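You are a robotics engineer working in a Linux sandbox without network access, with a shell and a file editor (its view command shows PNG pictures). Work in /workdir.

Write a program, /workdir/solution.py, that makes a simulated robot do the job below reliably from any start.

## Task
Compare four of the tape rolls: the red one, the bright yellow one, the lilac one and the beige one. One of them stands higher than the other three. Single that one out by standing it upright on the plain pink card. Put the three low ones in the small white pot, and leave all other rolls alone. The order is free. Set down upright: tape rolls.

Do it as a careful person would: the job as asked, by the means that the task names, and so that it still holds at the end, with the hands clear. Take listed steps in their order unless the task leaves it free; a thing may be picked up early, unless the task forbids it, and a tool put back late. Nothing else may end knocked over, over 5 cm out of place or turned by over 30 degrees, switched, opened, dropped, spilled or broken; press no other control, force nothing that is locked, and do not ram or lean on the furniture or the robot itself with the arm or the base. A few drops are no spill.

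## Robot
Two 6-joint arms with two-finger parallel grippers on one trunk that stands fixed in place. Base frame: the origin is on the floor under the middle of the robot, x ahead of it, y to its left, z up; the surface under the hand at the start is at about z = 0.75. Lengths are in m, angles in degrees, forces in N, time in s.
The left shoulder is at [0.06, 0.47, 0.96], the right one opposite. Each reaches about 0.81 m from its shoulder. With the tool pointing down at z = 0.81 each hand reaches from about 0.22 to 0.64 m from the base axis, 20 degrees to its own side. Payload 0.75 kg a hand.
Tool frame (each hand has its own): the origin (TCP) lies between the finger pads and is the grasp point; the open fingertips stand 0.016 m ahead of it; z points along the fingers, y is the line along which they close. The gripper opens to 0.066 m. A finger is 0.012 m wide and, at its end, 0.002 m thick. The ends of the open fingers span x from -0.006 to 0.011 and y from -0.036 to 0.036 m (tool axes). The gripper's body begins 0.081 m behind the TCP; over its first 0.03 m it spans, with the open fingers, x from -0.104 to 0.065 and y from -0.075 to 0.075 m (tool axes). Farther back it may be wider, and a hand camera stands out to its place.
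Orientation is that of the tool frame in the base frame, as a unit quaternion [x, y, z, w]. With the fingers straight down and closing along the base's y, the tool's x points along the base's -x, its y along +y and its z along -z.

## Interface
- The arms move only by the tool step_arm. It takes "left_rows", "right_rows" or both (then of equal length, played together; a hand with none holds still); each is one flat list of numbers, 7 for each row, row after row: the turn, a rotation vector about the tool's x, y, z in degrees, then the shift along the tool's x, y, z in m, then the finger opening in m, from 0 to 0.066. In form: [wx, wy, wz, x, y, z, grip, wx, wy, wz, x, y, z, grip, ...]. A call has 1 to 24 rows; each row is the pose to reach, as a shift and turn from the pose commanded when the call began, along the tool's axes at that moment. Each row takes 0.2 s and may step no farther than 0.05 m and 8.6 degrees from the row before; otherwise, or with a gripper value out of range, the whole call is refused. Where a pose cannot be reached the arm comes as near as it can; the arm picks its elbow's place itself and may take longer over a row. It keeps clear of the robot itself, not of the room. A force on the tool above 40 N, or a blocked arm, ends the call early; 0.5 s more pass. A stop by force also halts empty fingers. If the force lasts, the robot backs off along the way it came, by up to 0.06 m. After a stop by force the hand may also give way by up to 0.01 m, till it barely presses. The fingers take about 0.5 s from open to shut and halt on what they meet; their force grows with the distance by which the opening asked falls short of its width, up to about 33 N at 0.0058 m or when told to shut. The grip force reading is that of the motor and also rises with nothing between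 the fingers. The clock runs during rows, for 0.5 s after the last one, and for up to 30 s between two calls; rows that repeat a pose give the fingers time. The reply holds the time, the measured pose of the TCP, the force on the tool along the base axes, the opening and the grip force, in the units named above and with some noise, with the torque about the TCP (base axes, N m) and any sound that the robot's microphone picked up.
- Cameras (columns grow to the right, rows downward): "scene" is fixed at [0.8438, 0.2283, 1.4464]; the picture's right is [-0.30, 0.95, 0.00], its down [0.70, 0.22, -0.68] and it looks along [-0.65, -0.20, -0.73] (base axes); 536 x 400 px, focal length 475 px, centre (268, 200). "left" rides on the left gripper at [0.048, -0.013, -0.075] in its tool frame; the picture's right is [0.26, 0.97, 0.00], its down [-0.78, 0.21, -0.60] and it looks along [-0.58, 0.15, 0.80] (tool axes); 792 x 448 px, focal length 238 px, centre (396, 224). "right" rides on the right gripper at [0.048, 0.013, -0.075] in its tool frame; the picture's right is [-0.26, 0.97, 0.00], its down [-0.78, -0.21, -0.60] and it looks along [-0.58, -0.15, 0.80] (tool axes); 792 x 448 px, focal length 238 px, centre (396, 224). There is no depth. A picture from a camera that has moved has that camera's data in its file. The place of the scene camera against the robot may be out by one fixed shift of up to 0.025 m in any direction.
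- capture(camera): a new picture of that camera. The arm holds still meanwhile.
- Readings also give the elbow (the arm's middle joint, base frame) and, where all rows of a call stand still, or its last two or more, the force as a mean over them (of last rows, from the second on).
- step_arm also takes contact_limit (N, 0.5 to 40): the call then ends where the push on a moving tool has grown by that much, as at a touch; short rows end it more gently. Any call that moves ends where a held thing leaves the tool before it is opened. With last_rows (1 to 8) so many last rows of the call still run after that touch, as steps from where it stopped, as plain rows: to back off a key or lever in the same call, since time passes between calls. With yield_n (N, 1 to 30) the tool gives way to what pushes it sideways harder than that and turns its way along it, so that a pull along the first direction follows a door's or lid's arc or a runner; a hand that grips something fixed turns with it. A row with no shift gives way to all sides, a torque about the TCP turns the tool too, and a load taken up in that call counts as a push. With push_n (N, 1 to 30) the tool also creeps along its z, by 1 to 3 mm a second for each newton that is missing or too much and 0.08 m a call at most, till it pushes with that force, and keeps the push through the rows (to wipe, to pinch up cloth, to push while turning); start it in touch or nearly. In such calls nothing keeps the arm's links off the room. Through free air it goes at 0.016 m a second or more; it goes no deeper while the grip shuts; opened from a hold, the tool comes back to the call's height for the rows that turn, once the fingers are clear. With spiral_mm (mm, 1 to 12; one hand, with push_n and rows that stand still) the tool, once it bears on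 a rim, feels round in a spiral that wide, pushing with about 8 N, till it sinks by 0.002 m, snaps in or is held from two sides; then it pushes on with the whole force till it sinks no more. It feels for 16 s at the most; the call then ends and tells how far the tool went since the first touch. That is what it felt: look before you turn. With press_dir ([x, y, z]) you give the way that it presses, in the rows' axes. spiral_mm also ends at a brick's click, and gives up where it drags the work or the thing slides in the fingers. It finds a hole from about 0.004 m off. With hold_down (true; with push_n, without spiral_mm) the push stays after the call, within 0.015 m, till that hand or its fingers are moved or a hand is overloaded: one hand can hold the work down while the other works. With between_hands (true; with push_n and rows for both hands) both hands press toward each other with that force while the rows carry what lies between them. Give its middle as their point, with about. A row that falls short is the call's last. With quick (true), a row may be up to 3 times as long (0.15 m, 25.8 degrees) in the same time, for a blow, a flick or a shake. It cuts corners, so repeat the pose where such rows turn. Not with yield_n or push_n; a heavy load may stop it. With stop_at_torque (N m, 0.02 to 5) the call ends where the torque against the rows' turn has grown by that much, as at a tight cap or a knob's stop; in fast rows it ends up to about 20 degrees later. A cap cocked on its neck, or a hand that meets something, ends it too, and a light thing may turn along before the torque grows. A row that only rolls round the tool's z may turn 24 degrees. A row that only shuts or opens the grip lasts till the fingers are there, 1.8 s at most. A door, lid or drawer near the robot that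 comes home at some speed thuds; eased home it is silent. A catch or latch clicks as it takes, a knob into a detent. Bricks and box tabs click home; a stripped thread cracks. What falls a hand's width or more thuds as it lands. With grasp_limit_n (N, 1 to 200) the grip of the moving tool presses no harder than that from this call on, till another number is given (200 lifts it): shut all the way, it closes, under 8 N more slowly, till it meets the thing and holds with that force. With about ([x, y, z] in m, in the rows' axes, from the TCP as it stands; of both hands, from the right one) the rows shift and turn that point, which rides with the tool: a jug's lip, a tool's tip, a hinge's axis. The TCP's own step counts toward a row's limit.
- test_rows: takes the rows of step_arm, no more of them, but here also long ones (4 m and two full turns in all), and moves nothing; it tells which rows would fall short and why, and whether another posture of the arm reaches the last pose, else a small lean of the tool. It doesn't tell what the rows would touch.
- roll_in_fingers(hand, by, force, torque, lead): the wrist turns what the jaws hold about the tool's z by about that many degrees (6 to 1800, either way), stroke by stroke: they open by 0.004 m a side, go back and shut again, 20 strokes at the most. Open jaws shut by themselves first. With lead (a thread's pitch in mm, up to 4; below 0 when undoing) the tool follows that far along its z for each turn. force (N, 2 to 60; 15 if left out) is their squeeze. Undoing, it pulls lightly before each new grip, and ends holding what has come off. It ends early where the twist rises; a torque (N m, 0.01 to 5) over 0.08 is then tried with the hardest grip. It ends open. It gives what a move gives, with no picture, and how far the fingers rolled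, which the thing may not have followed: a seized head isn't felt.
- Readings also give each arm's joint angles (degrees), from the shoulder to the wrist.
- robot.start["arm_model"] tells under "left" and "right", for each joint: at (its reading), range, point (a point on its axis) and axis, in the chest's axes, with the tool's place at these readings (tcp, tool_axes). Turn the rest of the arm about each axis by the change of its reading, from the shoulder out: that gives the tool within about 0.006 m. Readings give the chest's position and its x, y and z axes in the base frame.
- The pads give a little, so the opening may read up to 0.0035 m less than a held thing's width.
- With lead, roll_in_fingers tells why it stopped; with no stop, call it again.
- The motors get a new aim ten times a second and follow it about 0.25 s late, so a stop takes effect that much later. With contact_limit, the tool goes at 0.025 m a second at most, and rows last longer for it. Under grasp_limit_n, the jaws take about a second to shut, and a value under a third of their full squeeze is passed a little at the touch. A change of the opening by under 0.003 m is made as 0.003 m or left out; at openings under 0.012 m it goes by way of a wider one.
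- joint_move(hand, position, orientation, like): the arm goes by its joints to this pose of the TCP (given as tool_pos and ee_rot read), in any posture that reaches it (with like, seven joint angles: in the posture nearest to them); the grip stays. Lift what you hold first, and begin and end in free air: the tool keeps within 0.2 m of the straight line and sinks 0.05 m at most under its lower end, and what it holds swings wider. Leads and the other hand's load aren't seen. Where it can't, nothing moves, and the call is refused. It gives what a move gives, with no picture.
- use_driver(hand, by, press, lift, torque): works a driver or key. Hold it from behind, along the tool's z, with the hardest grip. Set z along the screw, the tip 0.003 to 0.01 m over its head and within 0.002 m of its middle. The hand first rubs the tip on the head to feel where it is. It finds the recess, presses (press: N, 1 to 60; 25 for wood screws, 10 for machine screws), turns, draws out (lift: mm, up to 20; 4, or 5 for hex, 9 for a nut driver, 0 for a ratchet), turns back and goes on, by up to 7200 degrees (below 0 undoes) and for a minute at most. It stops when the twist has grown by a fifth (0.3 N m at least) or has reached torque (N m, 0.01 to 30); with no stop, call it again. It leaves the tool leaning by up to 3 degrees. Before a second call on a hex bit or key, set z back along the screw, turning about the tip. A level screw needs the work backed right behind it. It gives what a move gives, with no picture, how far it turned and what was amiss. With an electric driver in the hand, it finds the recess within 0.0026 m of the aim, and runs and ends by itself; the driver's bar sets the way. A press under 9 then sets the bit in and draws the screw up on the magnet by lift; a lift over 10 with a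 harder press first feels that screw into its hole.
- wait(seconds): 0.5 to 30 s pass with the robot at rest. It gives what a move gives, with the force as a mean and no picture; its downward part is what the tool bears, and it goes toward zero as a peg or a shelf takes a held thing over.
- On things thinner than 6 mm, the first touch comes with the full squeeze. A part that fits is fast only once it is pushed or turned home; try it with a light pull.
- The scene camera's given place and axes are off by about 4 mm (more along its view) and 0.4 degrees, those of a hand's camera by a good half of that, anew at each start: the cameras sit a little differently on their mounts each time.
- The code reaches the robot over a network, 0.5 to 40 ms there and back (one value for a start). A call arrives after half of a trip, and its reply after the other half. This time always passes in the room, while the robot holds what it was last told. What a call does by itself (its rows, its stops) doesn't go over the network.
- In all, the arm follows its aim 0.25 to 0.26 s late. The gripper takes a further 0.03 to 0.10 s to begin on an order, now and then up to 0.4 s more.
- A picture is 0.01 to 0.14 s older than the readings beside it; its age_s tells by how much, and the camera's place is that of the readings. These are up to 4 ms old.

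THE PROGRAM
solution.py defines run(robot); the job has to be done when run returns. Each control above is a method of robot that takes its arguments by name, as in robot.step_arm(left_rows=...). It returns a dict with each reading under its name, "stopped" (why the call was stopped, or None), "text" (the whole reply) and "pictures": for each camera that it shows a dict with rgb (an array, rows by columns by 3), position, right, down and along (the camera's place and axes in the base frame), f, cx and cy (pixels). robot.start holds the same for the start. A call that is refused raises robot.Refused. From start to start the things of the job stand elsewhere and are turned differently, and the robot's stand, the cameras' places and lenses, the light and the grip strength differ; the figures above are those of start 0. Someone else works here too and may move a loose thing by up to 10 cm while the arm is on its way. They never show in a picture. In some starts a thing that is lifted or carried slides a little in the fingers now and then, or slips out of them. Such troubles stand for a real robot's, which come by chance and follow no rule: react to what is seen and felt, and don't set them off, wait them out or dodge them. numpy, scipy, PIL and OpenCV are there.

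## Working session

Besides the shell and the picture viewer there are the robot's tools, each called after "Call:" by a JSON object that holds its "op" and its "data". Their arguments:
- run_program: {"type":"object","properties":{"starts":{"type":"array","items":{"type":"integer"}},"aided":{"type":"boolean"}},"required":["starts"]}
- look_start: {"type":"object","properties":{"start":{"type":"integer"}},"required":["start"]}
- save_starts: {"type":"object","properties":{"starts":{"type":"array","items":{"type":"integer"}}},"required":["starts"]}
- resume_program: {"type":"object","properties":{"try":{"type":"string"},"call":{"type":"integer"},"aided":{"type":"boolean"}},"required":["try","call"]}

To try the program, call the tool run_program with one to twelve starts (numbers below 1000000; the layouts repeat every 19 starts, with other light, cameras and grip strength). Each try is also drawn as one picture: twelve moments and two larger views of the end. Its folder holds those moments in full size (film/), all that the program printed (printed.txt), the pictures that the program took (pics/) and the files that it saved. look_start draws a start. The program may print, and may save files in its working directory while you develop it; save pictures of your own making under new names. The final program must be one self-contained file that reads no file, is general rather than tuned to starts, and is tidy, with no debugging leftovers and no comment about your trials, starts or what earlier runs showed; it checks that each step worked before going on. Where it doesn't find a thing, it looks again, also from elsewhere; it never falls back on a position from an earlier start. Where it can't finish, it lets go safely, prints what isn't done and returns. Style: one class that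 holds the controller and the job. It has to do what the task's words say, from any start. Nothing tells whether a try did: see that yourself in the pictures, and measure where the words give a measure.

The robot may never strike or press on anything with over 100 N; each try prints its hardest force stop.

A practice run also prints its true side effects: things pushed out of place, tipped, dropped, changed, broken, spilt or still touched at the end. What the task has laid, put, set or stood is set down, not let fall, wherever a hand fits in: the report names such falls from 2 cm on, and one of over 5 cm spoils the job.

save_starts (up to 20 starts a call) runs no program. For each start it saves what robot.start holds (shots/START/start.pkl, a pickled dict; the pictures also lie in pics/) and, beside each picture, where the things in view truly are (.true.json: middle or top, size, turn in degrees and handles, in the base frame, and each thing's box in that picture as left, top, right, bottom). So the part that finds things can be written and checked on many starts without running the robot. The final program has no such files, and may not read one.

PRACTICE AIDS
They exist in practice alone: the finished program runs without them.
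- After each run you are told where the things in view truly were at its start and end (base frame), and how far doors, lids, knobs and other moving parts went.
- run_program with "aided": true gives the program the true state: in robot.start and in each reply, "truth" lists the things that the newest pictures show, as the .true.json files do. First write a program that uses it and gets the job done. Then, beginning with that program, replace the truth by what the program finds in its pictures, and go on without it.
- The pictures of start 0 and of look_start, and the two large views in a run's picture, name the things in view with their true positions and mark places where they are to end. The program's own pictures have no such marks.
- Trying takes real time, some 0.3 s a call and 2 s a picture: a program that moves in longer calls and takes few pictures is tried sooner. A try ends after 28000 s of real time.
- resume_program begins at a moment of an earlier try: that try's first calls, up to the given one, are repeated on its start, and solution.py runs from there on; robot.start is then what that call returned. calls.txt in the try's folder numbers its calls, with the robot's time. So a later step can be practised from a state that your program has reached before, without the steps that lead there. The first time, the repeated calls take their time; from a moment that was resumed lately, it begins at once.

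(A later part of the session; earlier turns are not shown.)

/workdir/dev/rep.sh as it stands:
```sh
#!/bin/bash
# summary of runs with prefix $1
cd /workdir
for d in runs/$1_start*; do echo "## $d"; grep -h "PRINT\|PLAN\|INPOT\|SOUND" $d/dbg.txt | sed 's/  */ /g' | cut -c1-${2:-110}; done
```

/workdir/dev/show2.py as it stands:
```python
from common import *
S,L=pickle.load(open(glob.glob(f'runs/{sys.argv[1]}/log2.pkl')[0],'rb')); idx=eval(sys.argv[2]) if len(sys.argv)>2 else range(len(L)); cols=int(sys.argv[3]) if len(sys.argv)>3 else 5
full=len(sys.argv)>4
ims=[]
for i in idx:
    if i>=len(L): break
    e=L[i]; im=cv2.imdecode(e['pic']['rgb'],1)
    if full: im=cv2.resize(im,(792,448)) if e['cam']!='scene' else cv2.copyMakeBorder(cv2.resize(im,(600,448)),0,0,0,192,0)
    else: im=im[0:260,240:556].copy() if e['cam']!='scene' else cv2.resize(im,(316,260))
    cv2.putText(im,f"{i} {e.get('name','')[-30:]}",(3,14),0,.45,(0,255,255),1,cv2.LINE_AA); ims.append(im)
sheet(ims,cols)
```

```bash
cd /workdir && cut -c1-230 runs/012_start3/dbg.txt | sed 's/  */ /g' | awk '/=== BRING/{c++} c>=1' | grep -v "^ PIC" | cut -c1-200 | head -130
```

```text
=== BRING yellow pot
PLAN yellow right lean 22 pot [ 0.517 -0.0152 0.82 ]
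left t 40.7 goal [0.2934 0.1818 0.9783] err [ 1.8 -1.8 1.9] [-0.3 -0.3 0.2] F [-1.1, 0.4, -9.8] w 0.0659 elb 103.0 [-0.04 1.16 0.4 ] [0.17 1.03 0.5 ] T yellow [0.343, -0.153, 0.757] tilt 0 z [0.75, 0.
right t 44.9 goal [ 0.345 -0.1487 0.8959] err [-0. 1.8 1.1] [ 0.2 -0.3 -0.2] F [-9.0, -10.0, 1.7] w 0.0659 elb 99.6 [-0.07 1.3 0.24] [0.06 1. 0.47] T yellow [0.343, -0.153, 0.757] tilt 0 z [0.75, 0.76
 find yellow [ 0.3446 -0.1426 0.7598] h 0.0156 match 0.88 seen 1.00 col 1.00 dT [ 1.6 10.4 -5.2] skew [ 1.6 3.8 -2.1] cpu 0.07
right t 47.2 goal [ 0.3456 -0.1414 0.8076] err [-1.1 1.1 0.5] [-0.1 0. -0.1] F [1.3, 2.9, 4.8] w 0.0 elb 118.7 [0.02 1.28 0.2 ] [0.11 1.01 0.49] T yellow [0.343, -0.153, 0.757] tilt 0 z [0.75, 0.765] 
 find yellow [ 0.338 -0.1393 0.7644] h 0.0155 match 0.89 seen 1.00 col 1.00 dT [-5. 13.7 -0.6] skew [ 0.3 2.4 -1.5] cpu 0.07
right t 48.6 goal [ 0.339 -0.1381 0.7923] err [-1.6 -1.1 -0.1] [-0.4 0.1 -0.2] F [0.3, 1.3, 5.0] w 0.0 elb 119.7 [0.08 1.22 0.29] [0.08 1.04 0.44] T yellow [0.343, -0.153, 0.757] tilt 0 z [0.75, 0.765
 find yellow [ 0.3373 -0.139 0.7647] h 0.0155 match 0.90 seen 0.74 col 1.00 dT [-5.7 14. -0.3] skew [ 0.1 2.3 -1.6] cpu 0.05
right t 50.0 goal [ 0.3384 -0.1378 0.7725] err [-0.5 -0.1 -0.3] [ 0. -0.1 -0.2] F [1.1, 3.7, 5.7] w 0.0 elb 119.8 [0.08 1.22 0.29] [0.08 1.04 0.44] T yellow [0.343, -0.153, 0.757] tilt 0 z [0.75, 0.76
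GRIP right 0.03 -> 0.0141 t 56.5 T yellow [0.343, -0.152, 0.758] tilt 1 z [0.75, 0.766] T pot [0.521, -0.014, 0.785] tilt 0 z [0.75, 0.82]
right t 57.6 goal [ 0.3378 -0.1369 0.7928] err [ 1.9 -0.1 0.3] [-0.2 0.1 -0.1] F [-0.8, -1.3, -9.5] w 0.0143 elb 119.4 [0.08 1.26 0.29] [0.08 1.06 0.44] T yellow [0.343, -0.151, 0.777] tilt 2 z [0.769
 held [4.8 0.8 7.7] axis [ 0.5 -1.9]
right t 60.6 goal [ 0.5401 -0.0769 0.8958] err [-1.4 -0.1 -4.3] [-0.3 0.4 -0.2] F [-18.9, -14.7, -1.3] w 0.0144 elb 58.9 [0.1 1.32 0.54] [0.09 1.03 0.57] T yellow [0.539, -0.088, 0.876] tilt 2 z [0.86
 held [4.7 0.4 8.1] axis [ 1. -2.1]
 find pot None skew [1.9 3.3 1. ] cpu 0.10
PRINT Trouble with the yellow roll: the pot is not where it was.
right t 62.0 goal [ 0.5401 -0.0769 0.8958] err [ 0.7 -0.4 0. ] [-0.4 0.7 -0.2] F [-4.2, -1.5, -7.7] w 0.0144 elb 57.3 [0.1 1.32 0.28] [0.09 1.03 0.43] T yellow [0.541, -0.088, 0.88] tilt 2 z [0.872, 0
 held [4.5 0.6 8. ] axis [ 1.1 -1.9]
 find pot [ 0.5207 -0.0018 0.8196] h 0.0700 match 0.63 seen 0.97 col 1.00 dT [-0.3 12.2 -0.4] skew [1.9 3.3 1.1] cpu 0.09
right t 64.7 goal [ 0.4154 -0. 0.8246] err [ 1.8 -3.2 -0.2] [-0.1 0.1 -0.6] F [1.5, 1.3, 4.3] w 0.0146 elb 76.1 [0.1 1.22 0.5 ] [0.09 1.09 0.31] T yellow [0.42, -0.016, 0.809] tilt 2 z [0.8, 0.817] 
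 held [4.4 0.7 8.2] axis [ 0.7 -2.4]
right t 66.1 goal [ 0.4153 -0.0003 0.7839] err [ 0.9 -1.2 -1.3] [-0.3 0.3 -0.3] F [0.0, -1.5, 5.9] w 0.0146 elb 76.3 [0.1 1.32 0.5 ] [0.09 1.03 0.31] T yellow [0.42, -0.015, 0.767] tilt 2 z [0.759, 0.
right t 67.2 goal [ 0.4153 -0.0003 0.7719] err [1.6 0.7 1.7] [ 0.2 -0. -0.5] F [-0.6, -2.5, 6.5] w 0.0148 elb 76.3 [0.1 1.32 0.5 ] [0.09 1.03 0.31] T yellow [0.421, -0.013, 0.758] tilt 2 z [0.75, 0.76
GRIP right 0.001 -> 0.0 t 68.4 T yellow [0.421, -0.013, 0.757] tilt 0 z [0.75, 0.765] T pot [0.521, -0.014, 0.785] tilt 0 z [0.75, 0.82]
right t 70.1 goal [ 0.417 -0.0002 0.8658] err [-1.3 -1.6 -4.1] [-0.5 0.7 -0.4] F [-0.4, -0.2, -7.8] w 0.0 elb 73.6 [0.1 1.43 0.59] [0.09 1.09 0.36] T yellow [0.421, -0.013, 0.757] tilt 0 z [0.75, 0.76
PLAN yellow right lean 24 pot [ 0.5207 -0.0018 0.8196]
right t 71.9 goal [ 0.4076 -0.0084 0.8959] err [ 0.2 -1.7 0.4] [-0.4 0.3 -0.3] F [-13.5, -20.7, -3.1] w 0.0659 elb 51.6 [0.05 1.39 0.63] [0.12 1.12 0.38] T yellow [0.421, -0.013, 0.757] tilt 0 z [0.75
 find yellow [ 0.4207 -0.0021 0.759 ] h 0.0156 match 0.88 seen 1.00 col 1.00 dT [-0.3 10.9 -6. ] skew [1.3 4.2 1.5] cpu 0.04
right t 74.3 goal [ 0.4216 -0.0009 0.807 ] err [ 0.8 0.3 -2.4] [-0.1 -0.1 -0.1] F [-3.4, -3.6, 3.9] w 0.0 elb 77.3 [-0. 1.54 0.6 ] [0.09 1.04 0.4 ] T yellow [0.421, -0.013, 0.757] tilt 0 z [0.75, 0.76
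 find yellow [0.4154 0.0005 0.764 ] h 0.0155 match 0.89 seen 1.00 col 1.00 dT [-5.6 13.5 -1. ] skew [0.4 2.9 0.2] cpu 0.04
right t 75.4 goal [0.4163 0.0016 0.792 ] err [1. 1.7 2. ] [-0. -0.2 -0.1] F [2.0, 2.6, 4.9] w 0.0 elb 77.6 [0.02 1.55 0.42] [0.08 1.03 0.5 ] T yellow [0.421, -0.013, 0.757] tilt 0 z [0.75, 0.765] 
 find yellow [0.4151 0.0005 0.7643] h 0.0155 match 0.90 seen 0.86 col 1.00 dT [-5.9 13.5 -0.7] skew [0.2 2.9 0.3] cpu 0.04
right t 77.0 goal [0.416 0.0016 0.7723] err [0. 0.7 1.3] [-0.2 -0.3 -0. ] F [2.4, 3.6, 5.0] w 0.0 elb 78.3 [0.02 1.55 0.42] [0.08 1.03 0.5 ] T yellow [0.421, -0.013, 0.757] tilt 0 z [0.75, 0.765] 
GRIP right 0.03 -> 0.0198 t 82.6 T yellow [0.423, -0.009, 0.758] tilt 1 z [0.75, 0.765] T pot [0.521, -0.014, 0.785] tilt 0 z [0.75, 0.82]
right t 83.8 goal [0.4169 0.0042 0.7971] err [-0.4 -0.9 -1.2] [-0.3 0.2 -0.2] F [0.5, -0.6, -8.3] w 0.03 elb 78.1 [0.02 1.58 0.42] [0.08 1.04 0.5 ] T yellow [0.423, -0.01, 0.757] tilt 0 z [0.75, 0.765
PRINT Trouble with the yellow roll: the yellow roll is no longer on the fingers.
GRIP right 0.001 -> 0.0 t 84.7 T yellow [0.423, -0.01, 0.757] tilt 0 z [0.75, 0.765] T pot [0.521, -0.014, 0.785] tilt 0 z [0.75, 0.82]
right t 86.2 goal [0.4167 0.0034 0.8656] err [-0.3 -0.6 -1.2] [-0.6 0.2 0.1] F [0.2, 0.2, -7.6] w 0.0 elb 75.2 [0.02 1.65 0.36] [0.08 1.08 0.47] T yellow [0.423, -0.01, 0.757] tilt 0 z [0.75, 0.765] 
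right t 88.0 goal [ 0.5037 -0.0192 0.8958] err [-1.5 0.2 2.1] [-0.1 -0. -0.3] F [-17.2, -19.4, -3.1] w 0.0659 elb 49.8 [0.08 1.42 0.62] [0.11 1.21 0.61] T yellow [0.423, -0.01, 0.757] tilt 0 z [0.75, 
 find pot [ 0.5192 -0.0033 0.8187] h 0.0700 match 0.62 seen 1.00 col 1.00 dT [-1.8 10.7 -1.3] skew [1.1 3.5 2.2] cpu 0.10
right t 89.3 goal [ 0.5019 -0.0209 0.8958] err [-0.7 -1.5 -4.1] [-0.7 0.5 -0.3] F [20.1, 23.5, 0.3] w 0.0659 elb 50.8 [0.08 1.42 0.75] [0.11 1.21 0.53] T yellow [0.423, -0.01, 0.757] tilt 0 z [0.75, 0
 find pot [ 0.519 -0.0047 0.8201] h 0.0700 match 0.71 seen 1.00 col 1.00 dT [-2. 9.3 0.1] skew [0.5 3.3 2.3] cpu 0.08
INPOT yellow False 0.00 T yellow [0.423, -0.01, 0.757] tilt 0 z [0.75, 0.765] T pot [0.521, -0.014, 0.785] tilt 0 z [0.75, 0.82]
right t 91.0 goal [ 0.4684 -0.0703 0.9671] err [ 0.7 -0.4 0.3] [-0. -0.3 -0.2] F [14.6, 15.8, 0.5] w 0.0659 elb 66.6 [0.05 1.29 0.98] [0.1 1.14 0.41] T yellow [0.423, -0.01, 0.757] tilt 0 z [0.75, 0.7
 find yellow [0.4279 0.0008 0.7655] h 0.0156 match 0.64 seen 1.00 col 0.97 dT [ 4.9 10.8 0.5] cpu 0.07
left t 97.0 goal [0.4185 0.0127 0.896 ] err [-0.5 -1.4 -3.7] [0. 0.3 0.3] F [-17.9, 23.1, -3.6] w 0.0659 elb 49.3 [-0.02 1.41 0.25] [0.15 0.89 0.41] T yellow [0.423, -0.01, 0.757] tilt 0 z [0.75, 0.76
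 find yellow [ 0.4234 -0.0142 0.7609] h 0.0156 match 0.92 seen 1.00 col 1.00 dT [ 0.4 -4.2 -4.1] skew [-1. 0.3 0.3] cpu 0.05
PLAN yellow right lean 24 pot [ 0.519 -0.0047 0.8201]
left t 98.7 goal [0.3955 0.0644 0.9687] err [ 0. 1.1 -3. ] [0.2 0.1 0.2] F [14.3, -18.2, 1.5] w 0.0659 elb 64.4 [-0.05 1.42 0.49] [0.14 0.9 0.27] T yellow [0.423, -0.01, 0.757] tilt 0 z [0.75, 0.765] 
right t 104.6 goal [ 0.4165 -0.0227 0.8959] err [-0. 0.3 0.2] [-0.4 0.4 -0.4] F [-13.9, -19.7, -2.5] w 0.0659 elb 54.5 [0.04 1.45 0.72] [0.1 1.05 0.27] T yellow [0.423, -0.01, 0.757] tilt 0 z [0.75, 0
 find yellow [ 0.4232 -0.0005 0.7591] h 0.0156 match 0.88 seen 1.00 col 1.00 dT [ 0.2 9.5 -5.9] skew [0.7 3.9 2.5] cpu 0.06
right t 107.1 goal [0.4241 0.0007 0.8071] err [0.4 1.4 3.5] [-0. -0.2 -0.2] F [1.6, 3.8, 5.3] w 0.0 elb 76.5 [0.04 1.35 0.62] [0.1 1.11 0.32] T yellow [0.423, -0.01, 0.757] tilt 0 z [0.75, 0.765] 
 find yellow [0.4175 0.003 0.7639] h 0.0155 match 0.89 seen 1.00 col 1.00 dT [-5.5 13. -1.1] skew [-0.1 2.7 0.7] cpu 0.05
right t 108.3 goal [0.4183 0.0041 0.7919] err [0.2 0.3 0.5] [-0.2 -0.1 -0. ] F [1.5, 1.4, 4.2] w 0.0 elb 77.0 [0.04 1.37 0.56] [0.1 1.1 0.36] T yellow [0.423, -0.01, 0.757] tilt 0 z [0.75, 0.765] 
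 find yellow [0.4172 0.0033 0.7644] h 0.0155 match 0.91 seen 0.81 col 1.00 dT [-5.8 13.3 -0.6] skew [-0.2 2.6 0.6] cpu 0.04
right t 109.8 goal [0.4181 0.0044 0.7724] err [-1.2 -0. -2.1] [-0.4 0.2 0. ] F [-5.1, -7.0, 4.9] w 0.0 elb 77.0 [0.04 1.37 0.56] [0.1 1.1 0.36] T yellow [0.423, -0.01, 0.757] tilt 0 z [0.75, 0.765] 
PRINT Trouble with the yellow roll: stopped in row 1 (right hand): the force on the tool passed its limit at 40 N (the readings are from after the stop); the commanded pose is now the measured one.
GRIP right 0.001 -> 0.0 t 111.7 T yellow [0.423, -0.01, 0.757] tilt 0 z [0.75, 0.765] T pot [0.521, -0.014, 0.785] tilt 0 z [0.75, 0.82]
right t 113.5 goal [0.4183 0.0047 0.8657] err [-0.2 3.1 12.6] [ 1.1 -0.5 -0.1] F [0.7, 0.5, -8.0] w 0.0 elb 74.3 [0.04 1.11 0.56] [0.1 0.96 0.36] T yellow [0.423, -0.01, 0.757] tilt 0 z [0.75, 0.765] 
right t 115.2 goal [ 0.502 -0.0219 0.8958] err [-0.2 1.4 13.4] [ 0.8 -0.5 -0.3] F [-18.2, -20.1, -3.0] w 0.0659 elb 51.3 [0.05 0.85 0.63] [0.11 1.1 0.4 ] T yellow [0.423, -0.01, 0.757] tilt 0 z [0.75,
 find pot [ 0.5187 -0.0058 0.8212] h 0.0700 match 0.75 seen 1.00 col 1.00 dT [-2.3 8.2 1.2] skew [0.2 3.1 2.5] cpu 0.06
right t 116.5 goal [ 0.502 -0.0227 0.8958] err [ 0.9 2.8 10.2] [ 0.8 -0.7 -0.1] F [2.9, 3.5, 6.3] w 0.0659 elb 51.7 [0.05 0.59 0.56] [0.11 1.24 0.44] T yellow [0.423, -0.01, 0.757] tilt 0 z [0.75, 0.7
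 find pot [ 0.519 -0.0059 0.8209] h 0.0700 match 0.73 seen 1.00 col 1.00 dT [-2. 8.1 0.9] skew [-0. 2.9 2.6] cpu 0.07
INPOT yellow False 0.00 T yellow [0.423, -0.01, 0.757] tilt 0 z [0.75, 0.765] T pot [0.521, -0.014, 0.785] tilt 0 z [0.75, 0.82]
right t 118.4 goal [ 0.4108 -0.0052 0.8959] err [-0.6 1.3 5.6] [ 0.1 -0.1 -0.2] F [-15.1, -21.7, -3.4] w 0.0659 elb 49.8 [0.07 0.43 0.4 ] [0.09 1.33 0.35] T yellow [0.423, -0.01, 0.757] tilt 0 z [0.75
 find yellow [ 0.4238 -0.0016 0.7591] h 0.0156 match 0.90 seen 1.00 col 1.00 dT [ 0.8 8.4 -5.9] skew [0.2 3.6 3.2] cpu 0.06
PLAN yellow right lean 24 pot [ 0.519 -0.0059 0.8209]
right t 119.7 goal [ 0.4169 -0.0105 0.8959] err [-0.6 -0.1 -1.2] [-0.3 0. 0.2] F [3.4, 7.0, 4.5] w 0.0659 elb 50.7 [0.08 0.43 0.61] [0.1 1.33 0.23] T yellow [0.423, -0.01, 0.757] tilt 0 z [0.75, 0.765
 find yellow [ 0.423 -0.001 0.7593] h 0.0156 match 0.89 seen 1.00 col 1.00 dT [ 0. 9. -5.7] skew [0.5 3.8 3.5] cpu 0.04
right t 122.0 goal [0.4239 0.0001 0.8073] err [1.4 0.2 1.6] [-0.1 -0. -0.2] F [-1.8, -0.8, 6.0] w 0.0 elb 76.7 [0.08 0.41 0.51] [0.1 1.35 0.29] T yellow [0.423, -0.01, 0.757] tilt 0 z [0.75, 0.765] 
 find yellow [0.4176 0.0026 0.7639] h 0.0155 match 0.88 seen 1.00 col 1.00 dT [-5.4 12.6 -1.1] skew [-0.3 2.5 1.4] cpu 0.04
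right t 123.2 goal [0.4185 0.0037 0.7919] err [2. 0.5 1.9] [-0.3 -0.1 -0.1] F [3.0, 1.4, 5.2] w 0.0 elb 76.7 [0.02 0.44 0.25] [0.13 1.33 0.43] T yellow [0.423, -0.01, 0.757] tilt 0 z [0.75, 0.765] 
 find yellow [0.4174 0.003 0.7641] h 0.0155 match 0.89 seen 0.85 col 1.00 dT [-5.6 13. -0.9] skew [-0.4 2.5 1.1] cpu 0.05
right t 124.9 goal [0.4183 0.0042 0.7721] err [ 0.3 -0.3 -0.4] [-0.4 0.1 -0.3] F [-1.1, -1.4, 4.9] w 0.0 elb 77.1 [0.02 0.44 0.25] [0.13 1.33 0.43] T yellow [0.423, -0.01, 0.757] tilt 0 z [0.75, 0.765
PRINT Trouble with the yellow roll: stopped in row 1 (right hand): the force on the tool passed its limit at 40 N (the readings are from after the stop); the commanded pose is now the measured one.
GRIP right 0.001 -> 0.0 t 126.5 T yellow [0.424, -0.01, 0.757] tilt 0 z [0.75, 0.765] T pot [0.521, -0.014, 0.785] tilt 0 z [0.75, 0.82]
right t 128.2 goal [0.4198 0.004 0.8656] err [-0.6 2. 2. ] [ 0. 0. -0.1] F [-0.2, -0.7, -8.4] w 0.0 elb 74.0 [0.02 0.45 0.1 ] [0.13 1.33 0.35] T yellow [0.424, -0.01, 0.757] tilt 0 z [0.75, 0.765] 
right t 130.0 goal [ 0.5022 -0.0228 0.8958] err [-1.7 0. -1.9] [-0.3 0.4 -0.4] F [-17.8, -18.8, -1.6] w 0.0657 elb 51.9 [0.06 0.44 0.26] [0.15 1.33 0.44] T yellow [0.424, -0.01, 0.757] tilt 0 z [0.75,
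 find pot [ 0.519 -0.0046 0.8189] h 0.0700 match 0.63 seen 1.00 col 1.00 dT [-2. 9.4 -1.1] skew [0.4 3.2 2.7] cpu 0.10
right t 131.3 goal [ 0.5017 -0.0221 0.8958] err [3.4 1. 6.8] [ 0.2 -0.6 -0.4] F [-3.7, -2.2, -8.0] w 0.0657 elb 50.5 [0.06 0.44 0.26] [0.15 1.33 0.44] T yellow [0.424, -0.01, 0.757] tilt 0 z [0.75, 0.
 find pot [ 0.5188 -0.0055 0.8211] h 0.0700 match 0.75 seen 1.00 col 1.00 dT [-2.2 8.5 1.1] skew [0. 3.1 2.9] cpu 0.10
INPOT yellow False 0.00 T yellow [0.424, -0.01, 0.757] tilt 0 z [0.75, 0.765] T pot [0.521, -0.014, 0.785] tilt 0 z [0.75, 0.82]
right t 133.2 goal [ 0.4109 -0.0055 0.8959] err [2.2 0.1 1.8] [-0.3 -0.2 -0.2] F [-14.6, -21.0, -2.6] w 0.0657 elb 49.5 [0.01 0.44 0. ] [0.18 1.33 0.29] T yellow [0.424, -0.01, 0.757] tilt 0 z [0.75, 
 find yellow [ 0.424 -0.0009 0.7596] h 0.0156 match 0.89 seen 1.00 col 1.00 dT [ 0. 9.1 -5.4] skew [0.4 3.8 3.4] cpu 0.07
PLAN yellow right lean 24 pot [ 0.5188 -0.0055 0.8211]
right t 134.6 goal [ 0.4172 -0.0097 0.8959] err [ 1.8 -0.6 2. ] [-0.1 -0. -0.1] F [9.1, 12.6, -3.1] w 0.0657 elb 49.5 [-0.08 0.44 -0.05] [0.13 1.33 0.33] T yellow [0.424, -0.01, 0.757] tilt 0 z [0.75,
 find yellow [ 0.4241 -0.0007 0.7594] h 0.0156 match 0.87 seen 1.00 col 1.00 dT [ 0.1 9.3 -5.6] skew [0.6 3.8 3.6] cpu 0.06
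right t 136.8 goal [0.425 0.0004 0.8074] err [-0.2 -0.1 -0.2] [-0.5 -0. 0.1] F [1.2, 3.6, 5.3] w 0.0 elb 76.4 [-0.08 0.46 -0.09] [0.13 1.32 0.34] T yellow [0.424, -0.01, 0.757] tilt 0 z [0.75, 0.765] 
 find yellow [0.4188 0.0031 0.764 ] h 0.0155 match 0.88 seen 1.00 col 1.00 dT [-5.2 13.1 -1. ] skew [-0.3 2.5 1.5] cpu 0.06
right t 138.1 goal [0.4197 0.0043 0.7919] err [-0.8 0.1 0.7] [-0.1 -0.1 -0.1] F [3.2, 3.4, 4.2] w 0.0 elb 77.1 [-0.05 0.37 -0.09] [0.12 1.37 0.34] T yellow [0.424, -0.01, 0.757] tilt 0 z [0.75, 0.765]
 find yellow [0.4182 0.0032 0.7642] h 0.0155 match 0.92 seen 0.81 col 1.00 dT [-5.8 13.2 -0.8] skew [-0.4 2.4 1.3] cpu 0.06
right t 139.6 goal [0.4191 0.0043 0.7722] err [-2.3 -0.2 -2.8] [-0.5 0.3 -0.1] F [-6.2, -11.0, 5.7] w 0.0 elb 77.0 [-0.05 0.37 -0.09] [0.12 1.37 0.34] T yellow [0.424, -0.01, 0.757] tilt 0 z [0.75, 0.
PRINT Trouble with the yellow roll: stopped in row 1 (right hand): the force on the tool passed its limit at 63 N (the readings are from after the stop); the commanded pose is now the measured one.
GRIP right 0.001 -> 0.0 t 141.3 T yellow [0.42, 0.006, 0.757] tilt 0 z [0.75, 0.765] T pot [0.521, -0.014, 0.785] tilt 0 z [0.75, 0.82]
right t 142.8 goal [0.4216 0.0111 0.8656] err [-3.1 -1.5 -7.5] [-0.8 0.6 -0.2] F [0.1, -0.8, -8.2] w 0.0 elb 74.3 [-0.05 0.54 0.17] [0.12 1.46 0.49] T yellow [0.42, 0.006, 0.757] tilt 0 z [0.75, 0.765
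right t 144.6 goal [ 0.5021 -0.0224 0.8958] err [-2.2 -1.3 -9. ] [-0.7 0.5 -0.3] F [-17.3, -18.8, -1.7] w 0.0657 elb 52.6 [-0.02 0.61 0.43] [0.14 1.42 0.63] T yellow [0.42, 0.006, 0.757] tilt 0 z [0.7
 find pot [ 0.5187 -0.0052 0.8206] h 0.0700 match 0.70 seen 1.00 col 1.00 dT [-2.3 8.8 0.6] skew [0.1 3. 3. ] cpu 0.06
right t 145.8 goal [ 0.5019 -0.0222 0.8958] err [-3.4 -0.3 -2.6] [-0.6 0.6 -0.3] F [0.3, 0.8, -8.3] w 0.0657 elb 52.2 [-0.02 0.57 0.68] [0.14 1.4 0.77] T yellow [0.42, 0.006, 0.757] tilt 0 z [0.75, 0.
 find pot [ 0.519 -0.0055 0.8207] h 0.0700 match 0.76 seen 1.00 col 1.00 dT [-2. 8.5 0.7] skew [-0.1 3. 3.1] cpu 0.07
INPOT yellow False 0.00 T yellow [0.42, 0.006, 0.757] tilt 0 z [0.75, 0.765] T pot [0.521, -0.014, 0.785] tilt 0 z [0.75, 0.82]
right t 147.7 goal [ 0.4089 -0.009 0.896 ] err [-0.8 -1.6 -3.2] [-0.9 -0.1 -0. ] F [16.1, 22.2, -2.8] w 0.0657 elb 56.4 [0.04 0.59 0.91] [0.11 1.41 0.65] T yellow [0.42, 0.006, 0.757] tilt 0 z [0.75, 
 find yellow [0.4198 0.0152 0.7593] h 0.0156 match 0.89 seen 1.00 col 1.00 dT [-0.2 9.2 -5.7] skew [0.2 3.6 3.5] cpu 0.04
PLAN yellow left lean 16 spot [ 0.354 -0.076 0.75 ]
right t 149.5 goal [ 0.3869 -0.0643 0.9693] err [-1.4 -0.2 2.6] [-0.3 -0.3 -0.2] F [11.9, 17.9, -0.2] w 0.0657 elb 69.0 [0.13 0.37 1.07] [0.16 1.29 0.56] T yellow [0.42, 0.006, 0.757] tilt 0 z [0.75, 
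left t 155.3 goal [0.4158 0.0202 0.8959] err [-1.7 0.2 -4.6] [0.2 0.9 0.4] F [-18.0, 25.1, -5.3] w 0.0659 elb 46.1 [-0.07 1.63 0.46] [0.15 0.78 0.26] T yellow [0.42, 0.006, 0.757] tilt 0 z [0.75, 0.76
 find yellow [0.4202 0.0018 0.7607] h 0.0156 match 0.89 seen 1.00 col 1.00 dT [ 0.2 -4.2 -4.3] skew [-0.8 0.3 0.3] cpu 0.07
left t 157.4 goal [0.4213 0.0003 0.8082] err [-0.9 -3. 2.1] [-0.3 -0.2 -0.6] F [3.9, -3.8, 5.6] w 0.0 elb 64.6 [0. 1.6 0.37] [0.11 0.8 0.31] T yellow [0.42, 0.006, 0.757] tilt 0 z [0.75, 0.765] 
 find yellow [0.4189 0.0028 0.7628] h 0.0156 match 0.99 seen 1.00 col 1.00 dT [-1.1 -3.2 -2.2] skew [-0.4 0.5 0. ] cpu 0.06
left t 158.7 goal [0.42 0.0014 0.7903] err [-1.1 -0.9 -0.2] [ 0.2 0.2 -0.8] F [3.6, -6.1, 4.7] w 0.0 elb 66.0 [0. 1.69 0.17] [0.11 0.75 0.42] T yellow [0.42, 0.006, 0.757] tilt 0 z [0.75, 0.765] 
 find yellow [0.4189 0.0033 0.7628] h 0.0156 match 0.99 seen 0.73 col 1.00 dT [-1.1 -2.7 -2.2] skew [-0.4 0.5 0. ] cpu 0.04
left t 160.1 goal [0.42 0.0018 0.7704] err [-1. -0.3 0.7] [-0.1 -0.1 -0.4] F [4.5, -4.8, 5.3] w 0.0 elb 67.2 [0. 1.69 0.17] [0.11 0.75 0.42] T yellow [0.42, 0.006, 0.757] tilt 0 z [0.75, 0.765] 
GRIP left 0.03 -> 0.0129 t 166.1 T yellow [0.419, 0.005, 0.758] tilt 0 z [0.75, 0.765] T pot [0.521, -0.014, 0.785] tilt 0 z [0.75, 0.82]
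left t 167.2 goal [0.4193 0.0014 0.7912] err [ -1.9 2.7 -10.3] [0.8 0.7 0.4] F [-1.2, 1.0, -7.6] w 0.0131 elb 67.2 [0. 1.95 0.17] [0.11 0.89 0.42] T yellow [0.417, 0.008, 0.767] tilt 0 z [0.76, 0.775]
 held [ 3.5 -0.2 7. ] axis [0.1 0.4]
left t 169.9 goal [ 0.3548 -0.0769 0.8232] err [-1.1 -0.8 1.5] [-0.2 0.2 0.3] F [3.5, -6.4, 5.1] w 0.0133 elb 51.3 [0.02 1.87 0.2 ] [0.1 0.93 0.4 ] T yellow [0.354, -0.074, 0.811] tilt 1 z [0.804, 0.8
 held [3.9 0. 7.4] axis [-0.2 1.5]
left t 171.3 goal [ 0.3547 -0.0771 0.7811] err [-1.4 -1.1 0.1] [-0.2 0.1 0.2] F [4.5, -5.4, 4.7] w 0.0135 elb 52.5 [0.02 1.87 0.19] [0.1 0.93 0.41] T yellow [0.353, -0.074, 0.768] tilt 1 z [0.76, 0.77
left t 172.7 goal [ 0.3547 -0.0771 0.7691] err [-1.8 -0.7 1.8] [-0. 0.1 -0.2] F [-4.2, 6.8, 7.0] w 0.0135 elb 52.9 [0.02 1.87 0.19] [0.1 0.93 0.41] T yellow [0.353, -0.074, 0.758] tilt 0 z [0.75, 0.76
GRIP left 0.001 -> 0.0 t 174.2 T yellow [0.353, -0.074, 0.757] tilt 0 z [0.75, 0.765] T pot [0.521, -0.014, 0.785] tilt 0 z [0.75, 0.82]
left t 175.9 goal [ 0.3528 -0.0771 0.866 ] err [ 2.6 1.3 -6. ] [ 0.5 0.3 -0.2] F [-2.2, 4.7, -8.4] w 0.0 elb 47.5 [ 0.02 2.12 -0.06] [0.1 1.08 0.27] T yellow [0.353, -0.074, 0.757] tilt 0 z [0.75, 0.7
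PLAN yellow right lean 24 pot [ 0.519 -0.0055 0.8207]
left t 177.5 goal [ 0.3444 -0.0194 0.9433] err [-0.5 -1.6 0.5] [-0.8 0.3 -0.1] F [11.4, -21.6, 0.5] w 0.0 elb 64.1 [-0.04 2.05 0.06] [0.07 1.04 0.2 ] T yellow [0.353, -0.074, 0.757] tilt 0 z [0.75, 0.
right t 182.8 goal [ 0.3504 -0.0809 0.8959] err [ 2.4 0.5 -6.3] [-1.2 0.7 0.1] F [-8.6, -14.1, -2.0] w 0.0657 elb 83.7 [0.03 0.62 0.82] [0.22 1.14 0.41] T yellow [0.353, -0.074, 0.757] tilt 0 z [0.75,
 find yellow [ 0.3541 -0.0652 0.7595] h 0.0156 match 0.88 seen 1.00 col 1.00 dT [ 1.1 8.8 -5.5] skew [0.4 3.8 2.9] cpu 0.06
right t 185.3 goal [ 0.3549 -0.064 0.8075] err [ 1.1 -1.3 -4.3] [-0.7 0.1 -0. ] F [0.5, 2.9, 5.9] w 0.0 elb 104.2 [0.03 0.88 0.71] [0.22 1. 0.47] T yellow [0.353, -0.074, 0.757] tilt 0 z [0.75, 0.765]
 find yellow [ 0.347 -0.0604 0.7641] h 0.0155 match 0.89 seen 1.00 col 1.00 dT [-6. 13.6 -0.9] skew [-0.7 1.9 0.9] cpu 0.07
right t 186.4 goal [ 0.3478 -0.0593 0.7921] err [-0.2 0.3 -2.3] [-0.5 0.3 -0.1] F [3.1, 2.4, 4.9] w 0.0 elb 104.2 [0.04 1.08 0.71] [0.22 0.89 0.47] T yellow [0.353, -0.074, 0.757] tilt 0 z [0.75, 0.76
 find yellow [ 0.3466 -0.0598 0.7644] h 0.0155 match 0.88 seen 0.75 col 1.00 dT [-6.4 14.2 -0.6] skew [-0.8 1.8 0.8] cpu 0.07
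right t 187.9 goal [ 0.3475 -0.0586 0.7724] err [0.1 1.9 0.1] [ 0.1 -0.2 -0. ] F [0.4, 1.1, 5.2] w 0.0 elb 104.3 [0.04 1.08 0.71] [0.22 0.89 0.47] T yellow [0.353, -0.074, 0.757] tilt 0 z [0.75, 0.765
```

```bash
cd /workdir && dev/rep.sh 012 100 | grep -v "no free spot" | head -120
```

```text
## runs/012_start0
PRINT Heights in mm: lilac 15, red 15, yellow 15, beige 44
PLAN red left lean 4 pot [0.4712 0.0674 0.82 ]
PRINT Trouble with the red roll: the left hand no longer gets to the pot.
PRINT Not done: the red roll is not in the pot.
PRINT Not done: the lilac roll is not in the pot.
PRINT Not done: the yellow roll is not in the pot.
PLAN beige left lean 4 card [0.488 0.2 0.75 ]
PRINT Trouble with the beige roll: the left hand no longer gets to the beige.
PLAN beige left lean 8 card [0.49 0.2 0.75]
PRINT Trouble with the beige roll: the beige roll is nowhere to be seen.
PRINT Trouble with the beige roll: the card is nowhere to be seen.
PRINT Trouble with the beige roll: the card is nowhere to be seen.
PRINT Trouble with the beige roll: the card is nowhere to be seen.
PRINT Not done: the beige roll does not stand on the card.
## runs/012_start10
PRINT Heights in mm: lilac 14, red 15, yellow 15, beige 44
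PLAN red left lean 4 pot [0.3907 0.0022 0.82 ]
INPOT red True 1.00 T red [0.398, 0.004, 0.761] tilt 0 z [0.754, 0.769] T pot [0.397, 0.004, 0.785] 
PLAN yellow left lean 4 pot [0.3973 0.002 0.8206]
INPOT yellow True 1.00 T yellow [0.398, 0.003, 0.776] tilt 0 z [0.769, 0.784] T pot [0.397, 0.004, 0
PLAN lilac right lean 4 pot [0.3971 0.0018 0.8208]
PRINT Trouble with the lilac roll: the right hand no longer gets to the pot.
PLAN lilac left lean 4 pot [0.3943 0.0094 0.8251]
PRINT Trouble with the lilac roll: the lilac does not keep still.
INPOT lilac False 0.00 T lilac [0.278, -0.045, 0.757] tilt 0 z [0.75, 0.765] T pot [0.397, 0.004, 0.
PLAN lilac left lean 4 pot [0.3971 0.0019 0.8203]
PRINT Trouble with the lilac roll: the lilac does not keep still.
INPOT lilac False 0.00 T lilac [0.278, -0.045, 0.757] tilt 0 z [0.75, 0.765] T pot [0.397, 0.004, 0.
PLAN lilac left lean 4 pot [0.3969 0.0028 0.8205]
INPOT lilac True 0.98 T lilac [0.399, 0.003, 0.791] tilt 0 z [0.784, 0.799] T pot [0.397, 0.004, 0.7
PLAN beige left lean 4 card [0.41 0.174 0.75 ]
## runs/012_start13
PRINT Heights in mm: lilac 15, red 15, yellow 15, beige 44
PLAN red left lean 8 pot [0.4792 0.05 0.82 ]
INPOT red True 1.00 T red [0.48, 0.054, 0.761] tilt 0 z [0.754, 0.769] T pot [0.477, 0.055, 0.785] t
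PLAN yellow right lean 4 spot [ 0.316 -0.018 0.75 ]
PLAN yellow left lean 6 pot [0.4787 0.0568 0.8192]
INPOT yellow True 1.00 T yellow [0.479, 0.053, 0.776] tilt 0 z [0.769, 0.784] T pot [0.477, 0.055, 0
PLAN lilac right lean 4 spot [ 0.316 -0.018 0.75 ]
PLAN lilac left lean 6 pot [0.4788 0.0571 0.8188]
PRINT Trouble with the lilac roll: the lilac does not keep still.
INPOT lilac False 0.00 T lilac [0.316, -0.02, 0.757] tilt 0 z [0.75, 0.765] T pot [0.477, 0.055, 0.7
PLAN lilac left lean 6 pot [0.4788 0.0568 0.8187]
INPOT lilac True 1.00 T lilac [0.477, 0.056, 0.791] tilt 0 z [0.784, 0.799] T pot [0.477, 0.055, 0.7
PLAN beige left lean 4 card [0.416 0.176 0.75 ]
## runs/012_start18
PRINT Heights in mm: lilac 14, red 15, yellow 16, beige 44
PLAN lilac right lean 4 pot [ 0.4722 -0.1668 0.82 ]
PRINT Trouble with the lilac roll: the pot is not where it was.
INPOT lilac True 1.00 T lilac [0.48, -0.167, 0.761] tilt 0 z [0.754, 0.769] T pot [0.479, -0.167, 0.
PLAN yellow right lean 4 pot [ 0.4797 -0.1664 0.8186]
INPOT yellow True 1.00 T yellow [0.479, -0.166, 0.776] tilt 0 z [0.769, 0.784] T pot [0.479, -0.167,
PLAN red right lean 20 pot [ 0.4797 -0.1665 0.8183]
INPOT red True 1.00 T red [0.48, -0.167, 0.791] tilt 0 z [0.784, 0.799] T pot [0.479, -0.167, 0.785]
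PLAN beige left lean 6 card [0.504 0.156 0.75 ]
## runs/012_start3
PRINT Heights in mm: lilac 15, red 15, yellow 16, beige 44
PLAN yellow right lean 22 pot [ 0.517 -0.0152 0.82 ]
PRINT Trouble with the yellow roll: the pot is not where it was.
PLAN yellow right lean 24 pot [ 0.5207 -0.0018 0.8196]
PRINT Trouble with the yellow roll: the yellow roll is no longer on the fingers.
INPOT yellow False 0.00 T yellow [0.423, -0.01, 0.757] tilt 0 z [0.75, 0.765] T pot [0.521, -0.014, 
PLAN yellow right lean 24 pot [ 0.519 -0.0047 0.8201]
PRINT Trouble with the yellow roll: stopped in row 1 (right hand): the force on the tool passed its 
INPOT yellow False 0.00 T yellow [0.423, -0.01, 0.757] tilt 0 z [0.75, 0.765] T pot [0.521, -0.014, 
PLAN yellow right lean 24 pot [ 0.519 -0.0059 0.8209]
PRINT Trouble with the yellow roll: stopped in row 1 (right hand): the force on the tool passed its 
INPOT yellow False 0.00 T yellow [0.424, -0.01, 0.757] tilt 0 z [0.75, 0.765] T pot [0.521, -0.014, 
PLAN yellow right lean 24 pot [ 0.5188 -0.0055 0.8211]
PRINT Trouble with the yellow roll: stopped in row 1 (right hand): the force on the tool passed its 
INPOT yellow False 0.00 T yellow [0.42, 0.006, 0.757] tilt 0 z [0.75, 0.765] T pot [0.521, -0.014, 0
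PLAN yellow left lean 16 spot [ 0.354 -0.076 0.75 ]
PLAN yellow right lean 24 pot [ 0.519 -0.0055 0.8207]
INPOT yellow True 1.00 T yellow [0.523, -0.014, 0.761] tilt 0 z [0.754, 0.769] T pot [0.521, -0.014,
PLAN lilac right lean 24 pot [ 0.5192 -0.0045 0.8185]
INPOT lilac True 1.00 T lilac [0.523, -0.013, 0.776] tilt 0 z [0.769, 0.784] T pot [0.521, -0.014, 0
PLAN red left lean 6 spot [0.412 0. 0.75 ]
PLAN red right lean 24 pot [ 0.5195 -0.0035 0.8186]
PRINT Trouble with the red roll: the fingers have no hold in the red roll.
INPOT red False 0.00 T red [0.416, 0.008, 0.757] tilt 0 z [0.75, 0.765] T pot [0.521, -0.014, 0.785]
PLAN red left lean 6 spot [ 0.36 -0.028 0.75 ]
PLAN red right lean 24 pot [ 0.5193 -0.0045 0.8195]
PRINT Trouble with the red roll: the red roll is no longer on the fingers.
INPOT red False 0.58 T red [0.489, -0.018, 0.867] tilt 20 z [0.85, 0.884] T pot [0.521, -0.014, 0.78
PRINT Trouble with the red roll: the red roll is nowhere to be seen.
INPOT red False 0.49 T red [0.484, -0.014, 0.862] tilt 32 z [0.84, 0.884] T pot [0.521, -0.014, 0.78
PRINT Trouble with the red roll: the red roll is nowhere to be seen.
INPOT red False 0.40 T red [0.483, -0.015, 0.862] tilt 37 z [0.839, 0.886] T pot [0.521, -0.014, 0.7
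PRINT Trouble with the red roll: the red roll is nowhere to be seen.
INPOT red False 0.41 T red [0.483, -0.015, 0.862] tilt 35 z [0.839, 0.885] T pot [0.521, -0.014, 0.7
PRINT Trouble with the red roll: the red roll is nowhere to be seen.
PRINT Not done: the red roll is not in the pot.
PLAN beige left lean 8 card [0.536 0.132 0.75 ]
## runs/012_start5
PRINT Heights in mm: lilac 14, red 15, yellow 16, beige 44
PLAN lilac right lean 4 pot [ 0.5086 -0.1771 0.8199]
INPOT lilac True 1.00 T lilac [0.495, -0.161, 0.761] tilt 0 z [0.754, 0.769] T pot [0.495, -0.16, 0.
PLAN yellow right lean 4 pot [ 0.4961 -0.1573 0.8189]
INPOT yellow True 1.00 T yellow [0.496, -0.161, 0.776] tilt 0 z [0.769, 0.784] T pot [0.495, -0.16, 
PLAN red left lean 4 spot [0.304 0.058 0.75 ]
PLAN red right lean 6 pot [ 0.4958 -0.1593 0.8203]
INPOT red True 1.00 T red [0.495, -0.161, 0.791] tilt 0 z [0.784, 0.799] T pot [0.495, -0.16, 0.785]
PLAN beige left lean 4 card [0.48 0.124 0.75 ]
## runs/012_start6
PRINT Heights in mm: lilac 14, red 15, yellow 16, beige 44
PLAN lilac right lean 12 pot [ 0.5426 -0.0967 0.82 ]
PRINT Trouble with the lilac roll: the right hand no longer gets to the pot.
PLAN lilac right lean 14 pot [ 0.5437 -0.0864 0.8225]
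INPOT lilac True 1.00 T lilac [0.546, -0.086, 0.761] tilt 0 z [0.754, 0.769] T pot [0.543, -0.088, 0
PLAN yellow right lean 14 pot [ 0.5429 -0.087 0.8207]
INPOT yellow True 1.00 T yellow [0.544, -0.087, 0.776] tilt 0 z [0.769, 0.784] T pot [0.543, -0.088,
PLAN red left lean 10 spot [ 0.41 -0.014 0.75 ]
PLAN red right lean 14 pot [ 0.5429 -0.0885 0.8223]
INPOT red True 1.00 T red [0.542, -0.09, 0.791] tilt 0 z [0.784, 0.799] T pot [0.543, -0.088, 0.785]
PLAN beige left lean 4 card [0.432 0.11 0.75 ]
## runs/012_start9
PRINT Heights in mm: lilac 15, red 15, yellow 16, beige 44
PLAN lilac right lean 10 pot [ 0.5046 -0.0633 0.82 ]
INPOT lilac True 1.00 T lilac [0.499, -0.077, 0.761] tilt 0 z [0.754, 0.769] T pot [0.496, -0.078, 0
```

```bash
cd /workdir && grep -n "PIC\|GRIP\|PRINT" runs/012_start3/dbg.txt | sed 's/  */ /g' | cut -c1-100 | awk 'NR>10 && NR<75' | tr '\n' '|' | cut -c1-4000; python3 dev/show2.py 012_start3 "[11,12,13,14,15,17,18,19,20,26,27,28,32,33,34]" 5
```

```text
36: PIC 10 right call 26|40: PIC 11 left call 30|43: PIC 12 left call 32|45:PRINT Heights in mm: lilac 15, red 15, yellow 16, beige 44|50: PIC 13 right call 36|53: PIC 14 right call 38|56: PIC 15 right call 40|59:GRIP right 0.03 -> 0.0141 t 56.5 T yellow [0.343, -0.152, 0.758] tilt 1 z [0.75, 0.766] T pot [0.|61: PIC 16 right call 44|64: PIC 17 right call 46|67:PRINT Trouble with the yellow roll: the pot is not where it was.|69: PIC 18 right call 48|72: PIC 19 scene call 49|74: PIC 20 right call 51|78:GRIP right 0.001 -> 0.0 t 68.4 T yellow [0.421, -0.013, 0.757] tilt 0 z [0.75, 0.765] T pot [0.52|82: PIC 21 right call 57|85: PIC 22 right call 59|88: PIC 23 right call 61|91:GRIP right 0.03 -> 0.0198 t 82.6 T yellow [0.423, -0.009, 0.758] tilt 1 z [0.75, 0.765] T pot [0.|93:PRINT Trouble with the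 yellow roll: the yellow roll is no longer on the fingers.|94:GRIP right 0.001 -> 0.0 t 84.7 T yellow [0.423, -0.01, 0.757] tilt 0 z [0.75, 0.765] T pot [0.521|97: PIC 24 right call 68|100: PIC 25 right call 70|104: PIC 26 scene call 73|107: PIC 27 left call 75|112: PIC 28 right call 79|115: PIC 29 right call 81|118: PIC 30 right call 83|121:PRINT Trouble with the yellow roll: stopped in row 1 (right hand): the force on the tool passed |122:GRIP right 0.001 -> 0.0 t 111.7 T yellow [0.423, -0.01, 0.757] tilt 0 z [0.75, 0.765] T pot [0.5|125: PIC 31 right call 89|128: PIC 32 right call 91|132: PIC 33 right call 93|136: PIC 34 right call 95|139: PIC 35 right call 97|142: PIC 36 right call 99|145:PRINT Trouble with the yellow roll: stopped in row 1 (right hand): the force on the tool passed |146:GRIP right 0.001 -> 0.0 t 126.5 T yellow [0.424, -0.01, 0.757] tilt 0 z [0.75, 0.765] T pot [0.5|149: PIC 37 right call 105|152: PIC 38 right call 107|156: PIC 39 right call 109|160: PIC 40 right call 111|163: PIC 41 right call 113|166: PIC 42 right call 115|169:PRINT Trouble with the yellow roll: stopped in row 1 (right hand): the force on the tool passed |170:GRIP right 0.001 -> 0.0 t 141.3 T yellow [0.42, 0.006, 0.757] tilt 0 z [0.75, 0.765] T pot [0.52|173: PIC 43 right call 121|176: PIC 44 right call 123|180: PIC 45 right call 125|182: PIC 46 scene call 126|186: PIC 47 left call 130|189: PIC 48 left call 132|192: PIC 49 left call 134|195:GRIP left 0.03 -> 0.0129 t 166.1 T yellow [0.419, 0.005, 0.758] tilt 0 z [0.75, 0.765] T pot [0.|197: PIC 50 left call 138|200: PIC 51 left call 140|204:GRIP left 0.001 -> 0.0 t 174.2 T yellow [0.353, -0.074, 0.757] tilt 0 z [0.75, 0.765] T pot [0.5|209: PIC 52 right call 148|212: PIC 53 right call 150|215: PIC 54 right call 152|218:GRIP right 0.03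 -> 0.0108 t 194.0 T yellow [0.354, -0.072, 0.758] tilt 2 z [0.75, 0.767] T pot [|220: PIC 55 right call 156|223: PIC 56 right call 158|227: PIC 57 right call 160|
```

View /workdir/pics/a.png

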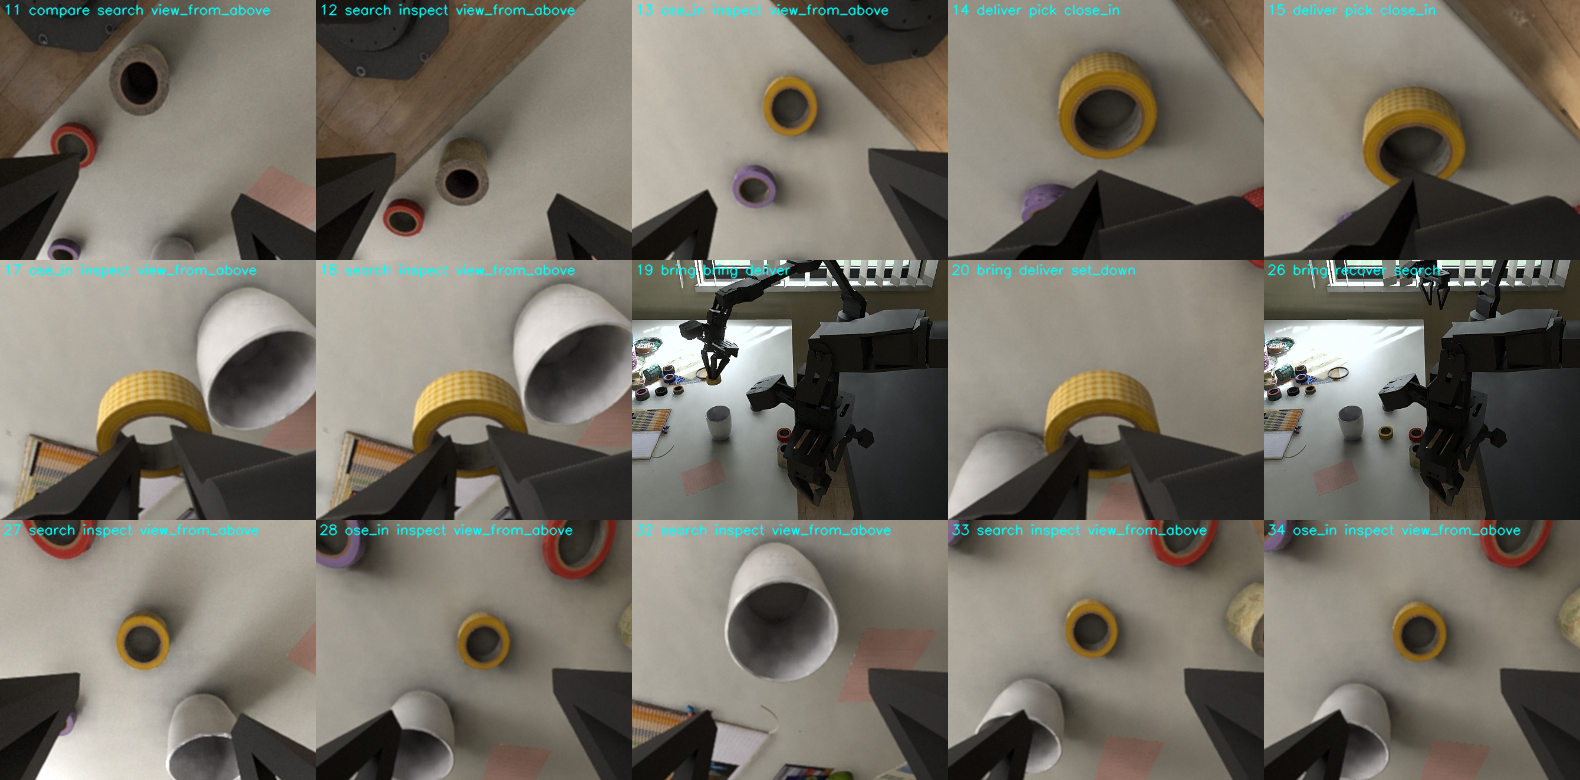

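```bash
cd /workdir && python3 dev/show2.py 012_start3 "[15,23,30,36,42,54,55,60,61,62]" 5; grep -n "" runs/012_start3/calls.txt | sed -n '60,66p;82,88p' | cut -c1-400
```

```text
60:60 75.4 s step_arm
61:61 75.4 s capture
62:62 77.0 s step_arm
63:63 82.6 s step_arm
64:64 83.8 s step_arm
65:65 84.7 s step_arm
66:66 86.2 s step_arm
82:82 108.3 s step_arm
83:83 108.4 s capture
84:84 109.8 s step_arm
85:85 110.6 s step_arm
86:86 111.7 s step_arm
87:87 113.5 s step_arm
88:88 115.2 s step_arm
```

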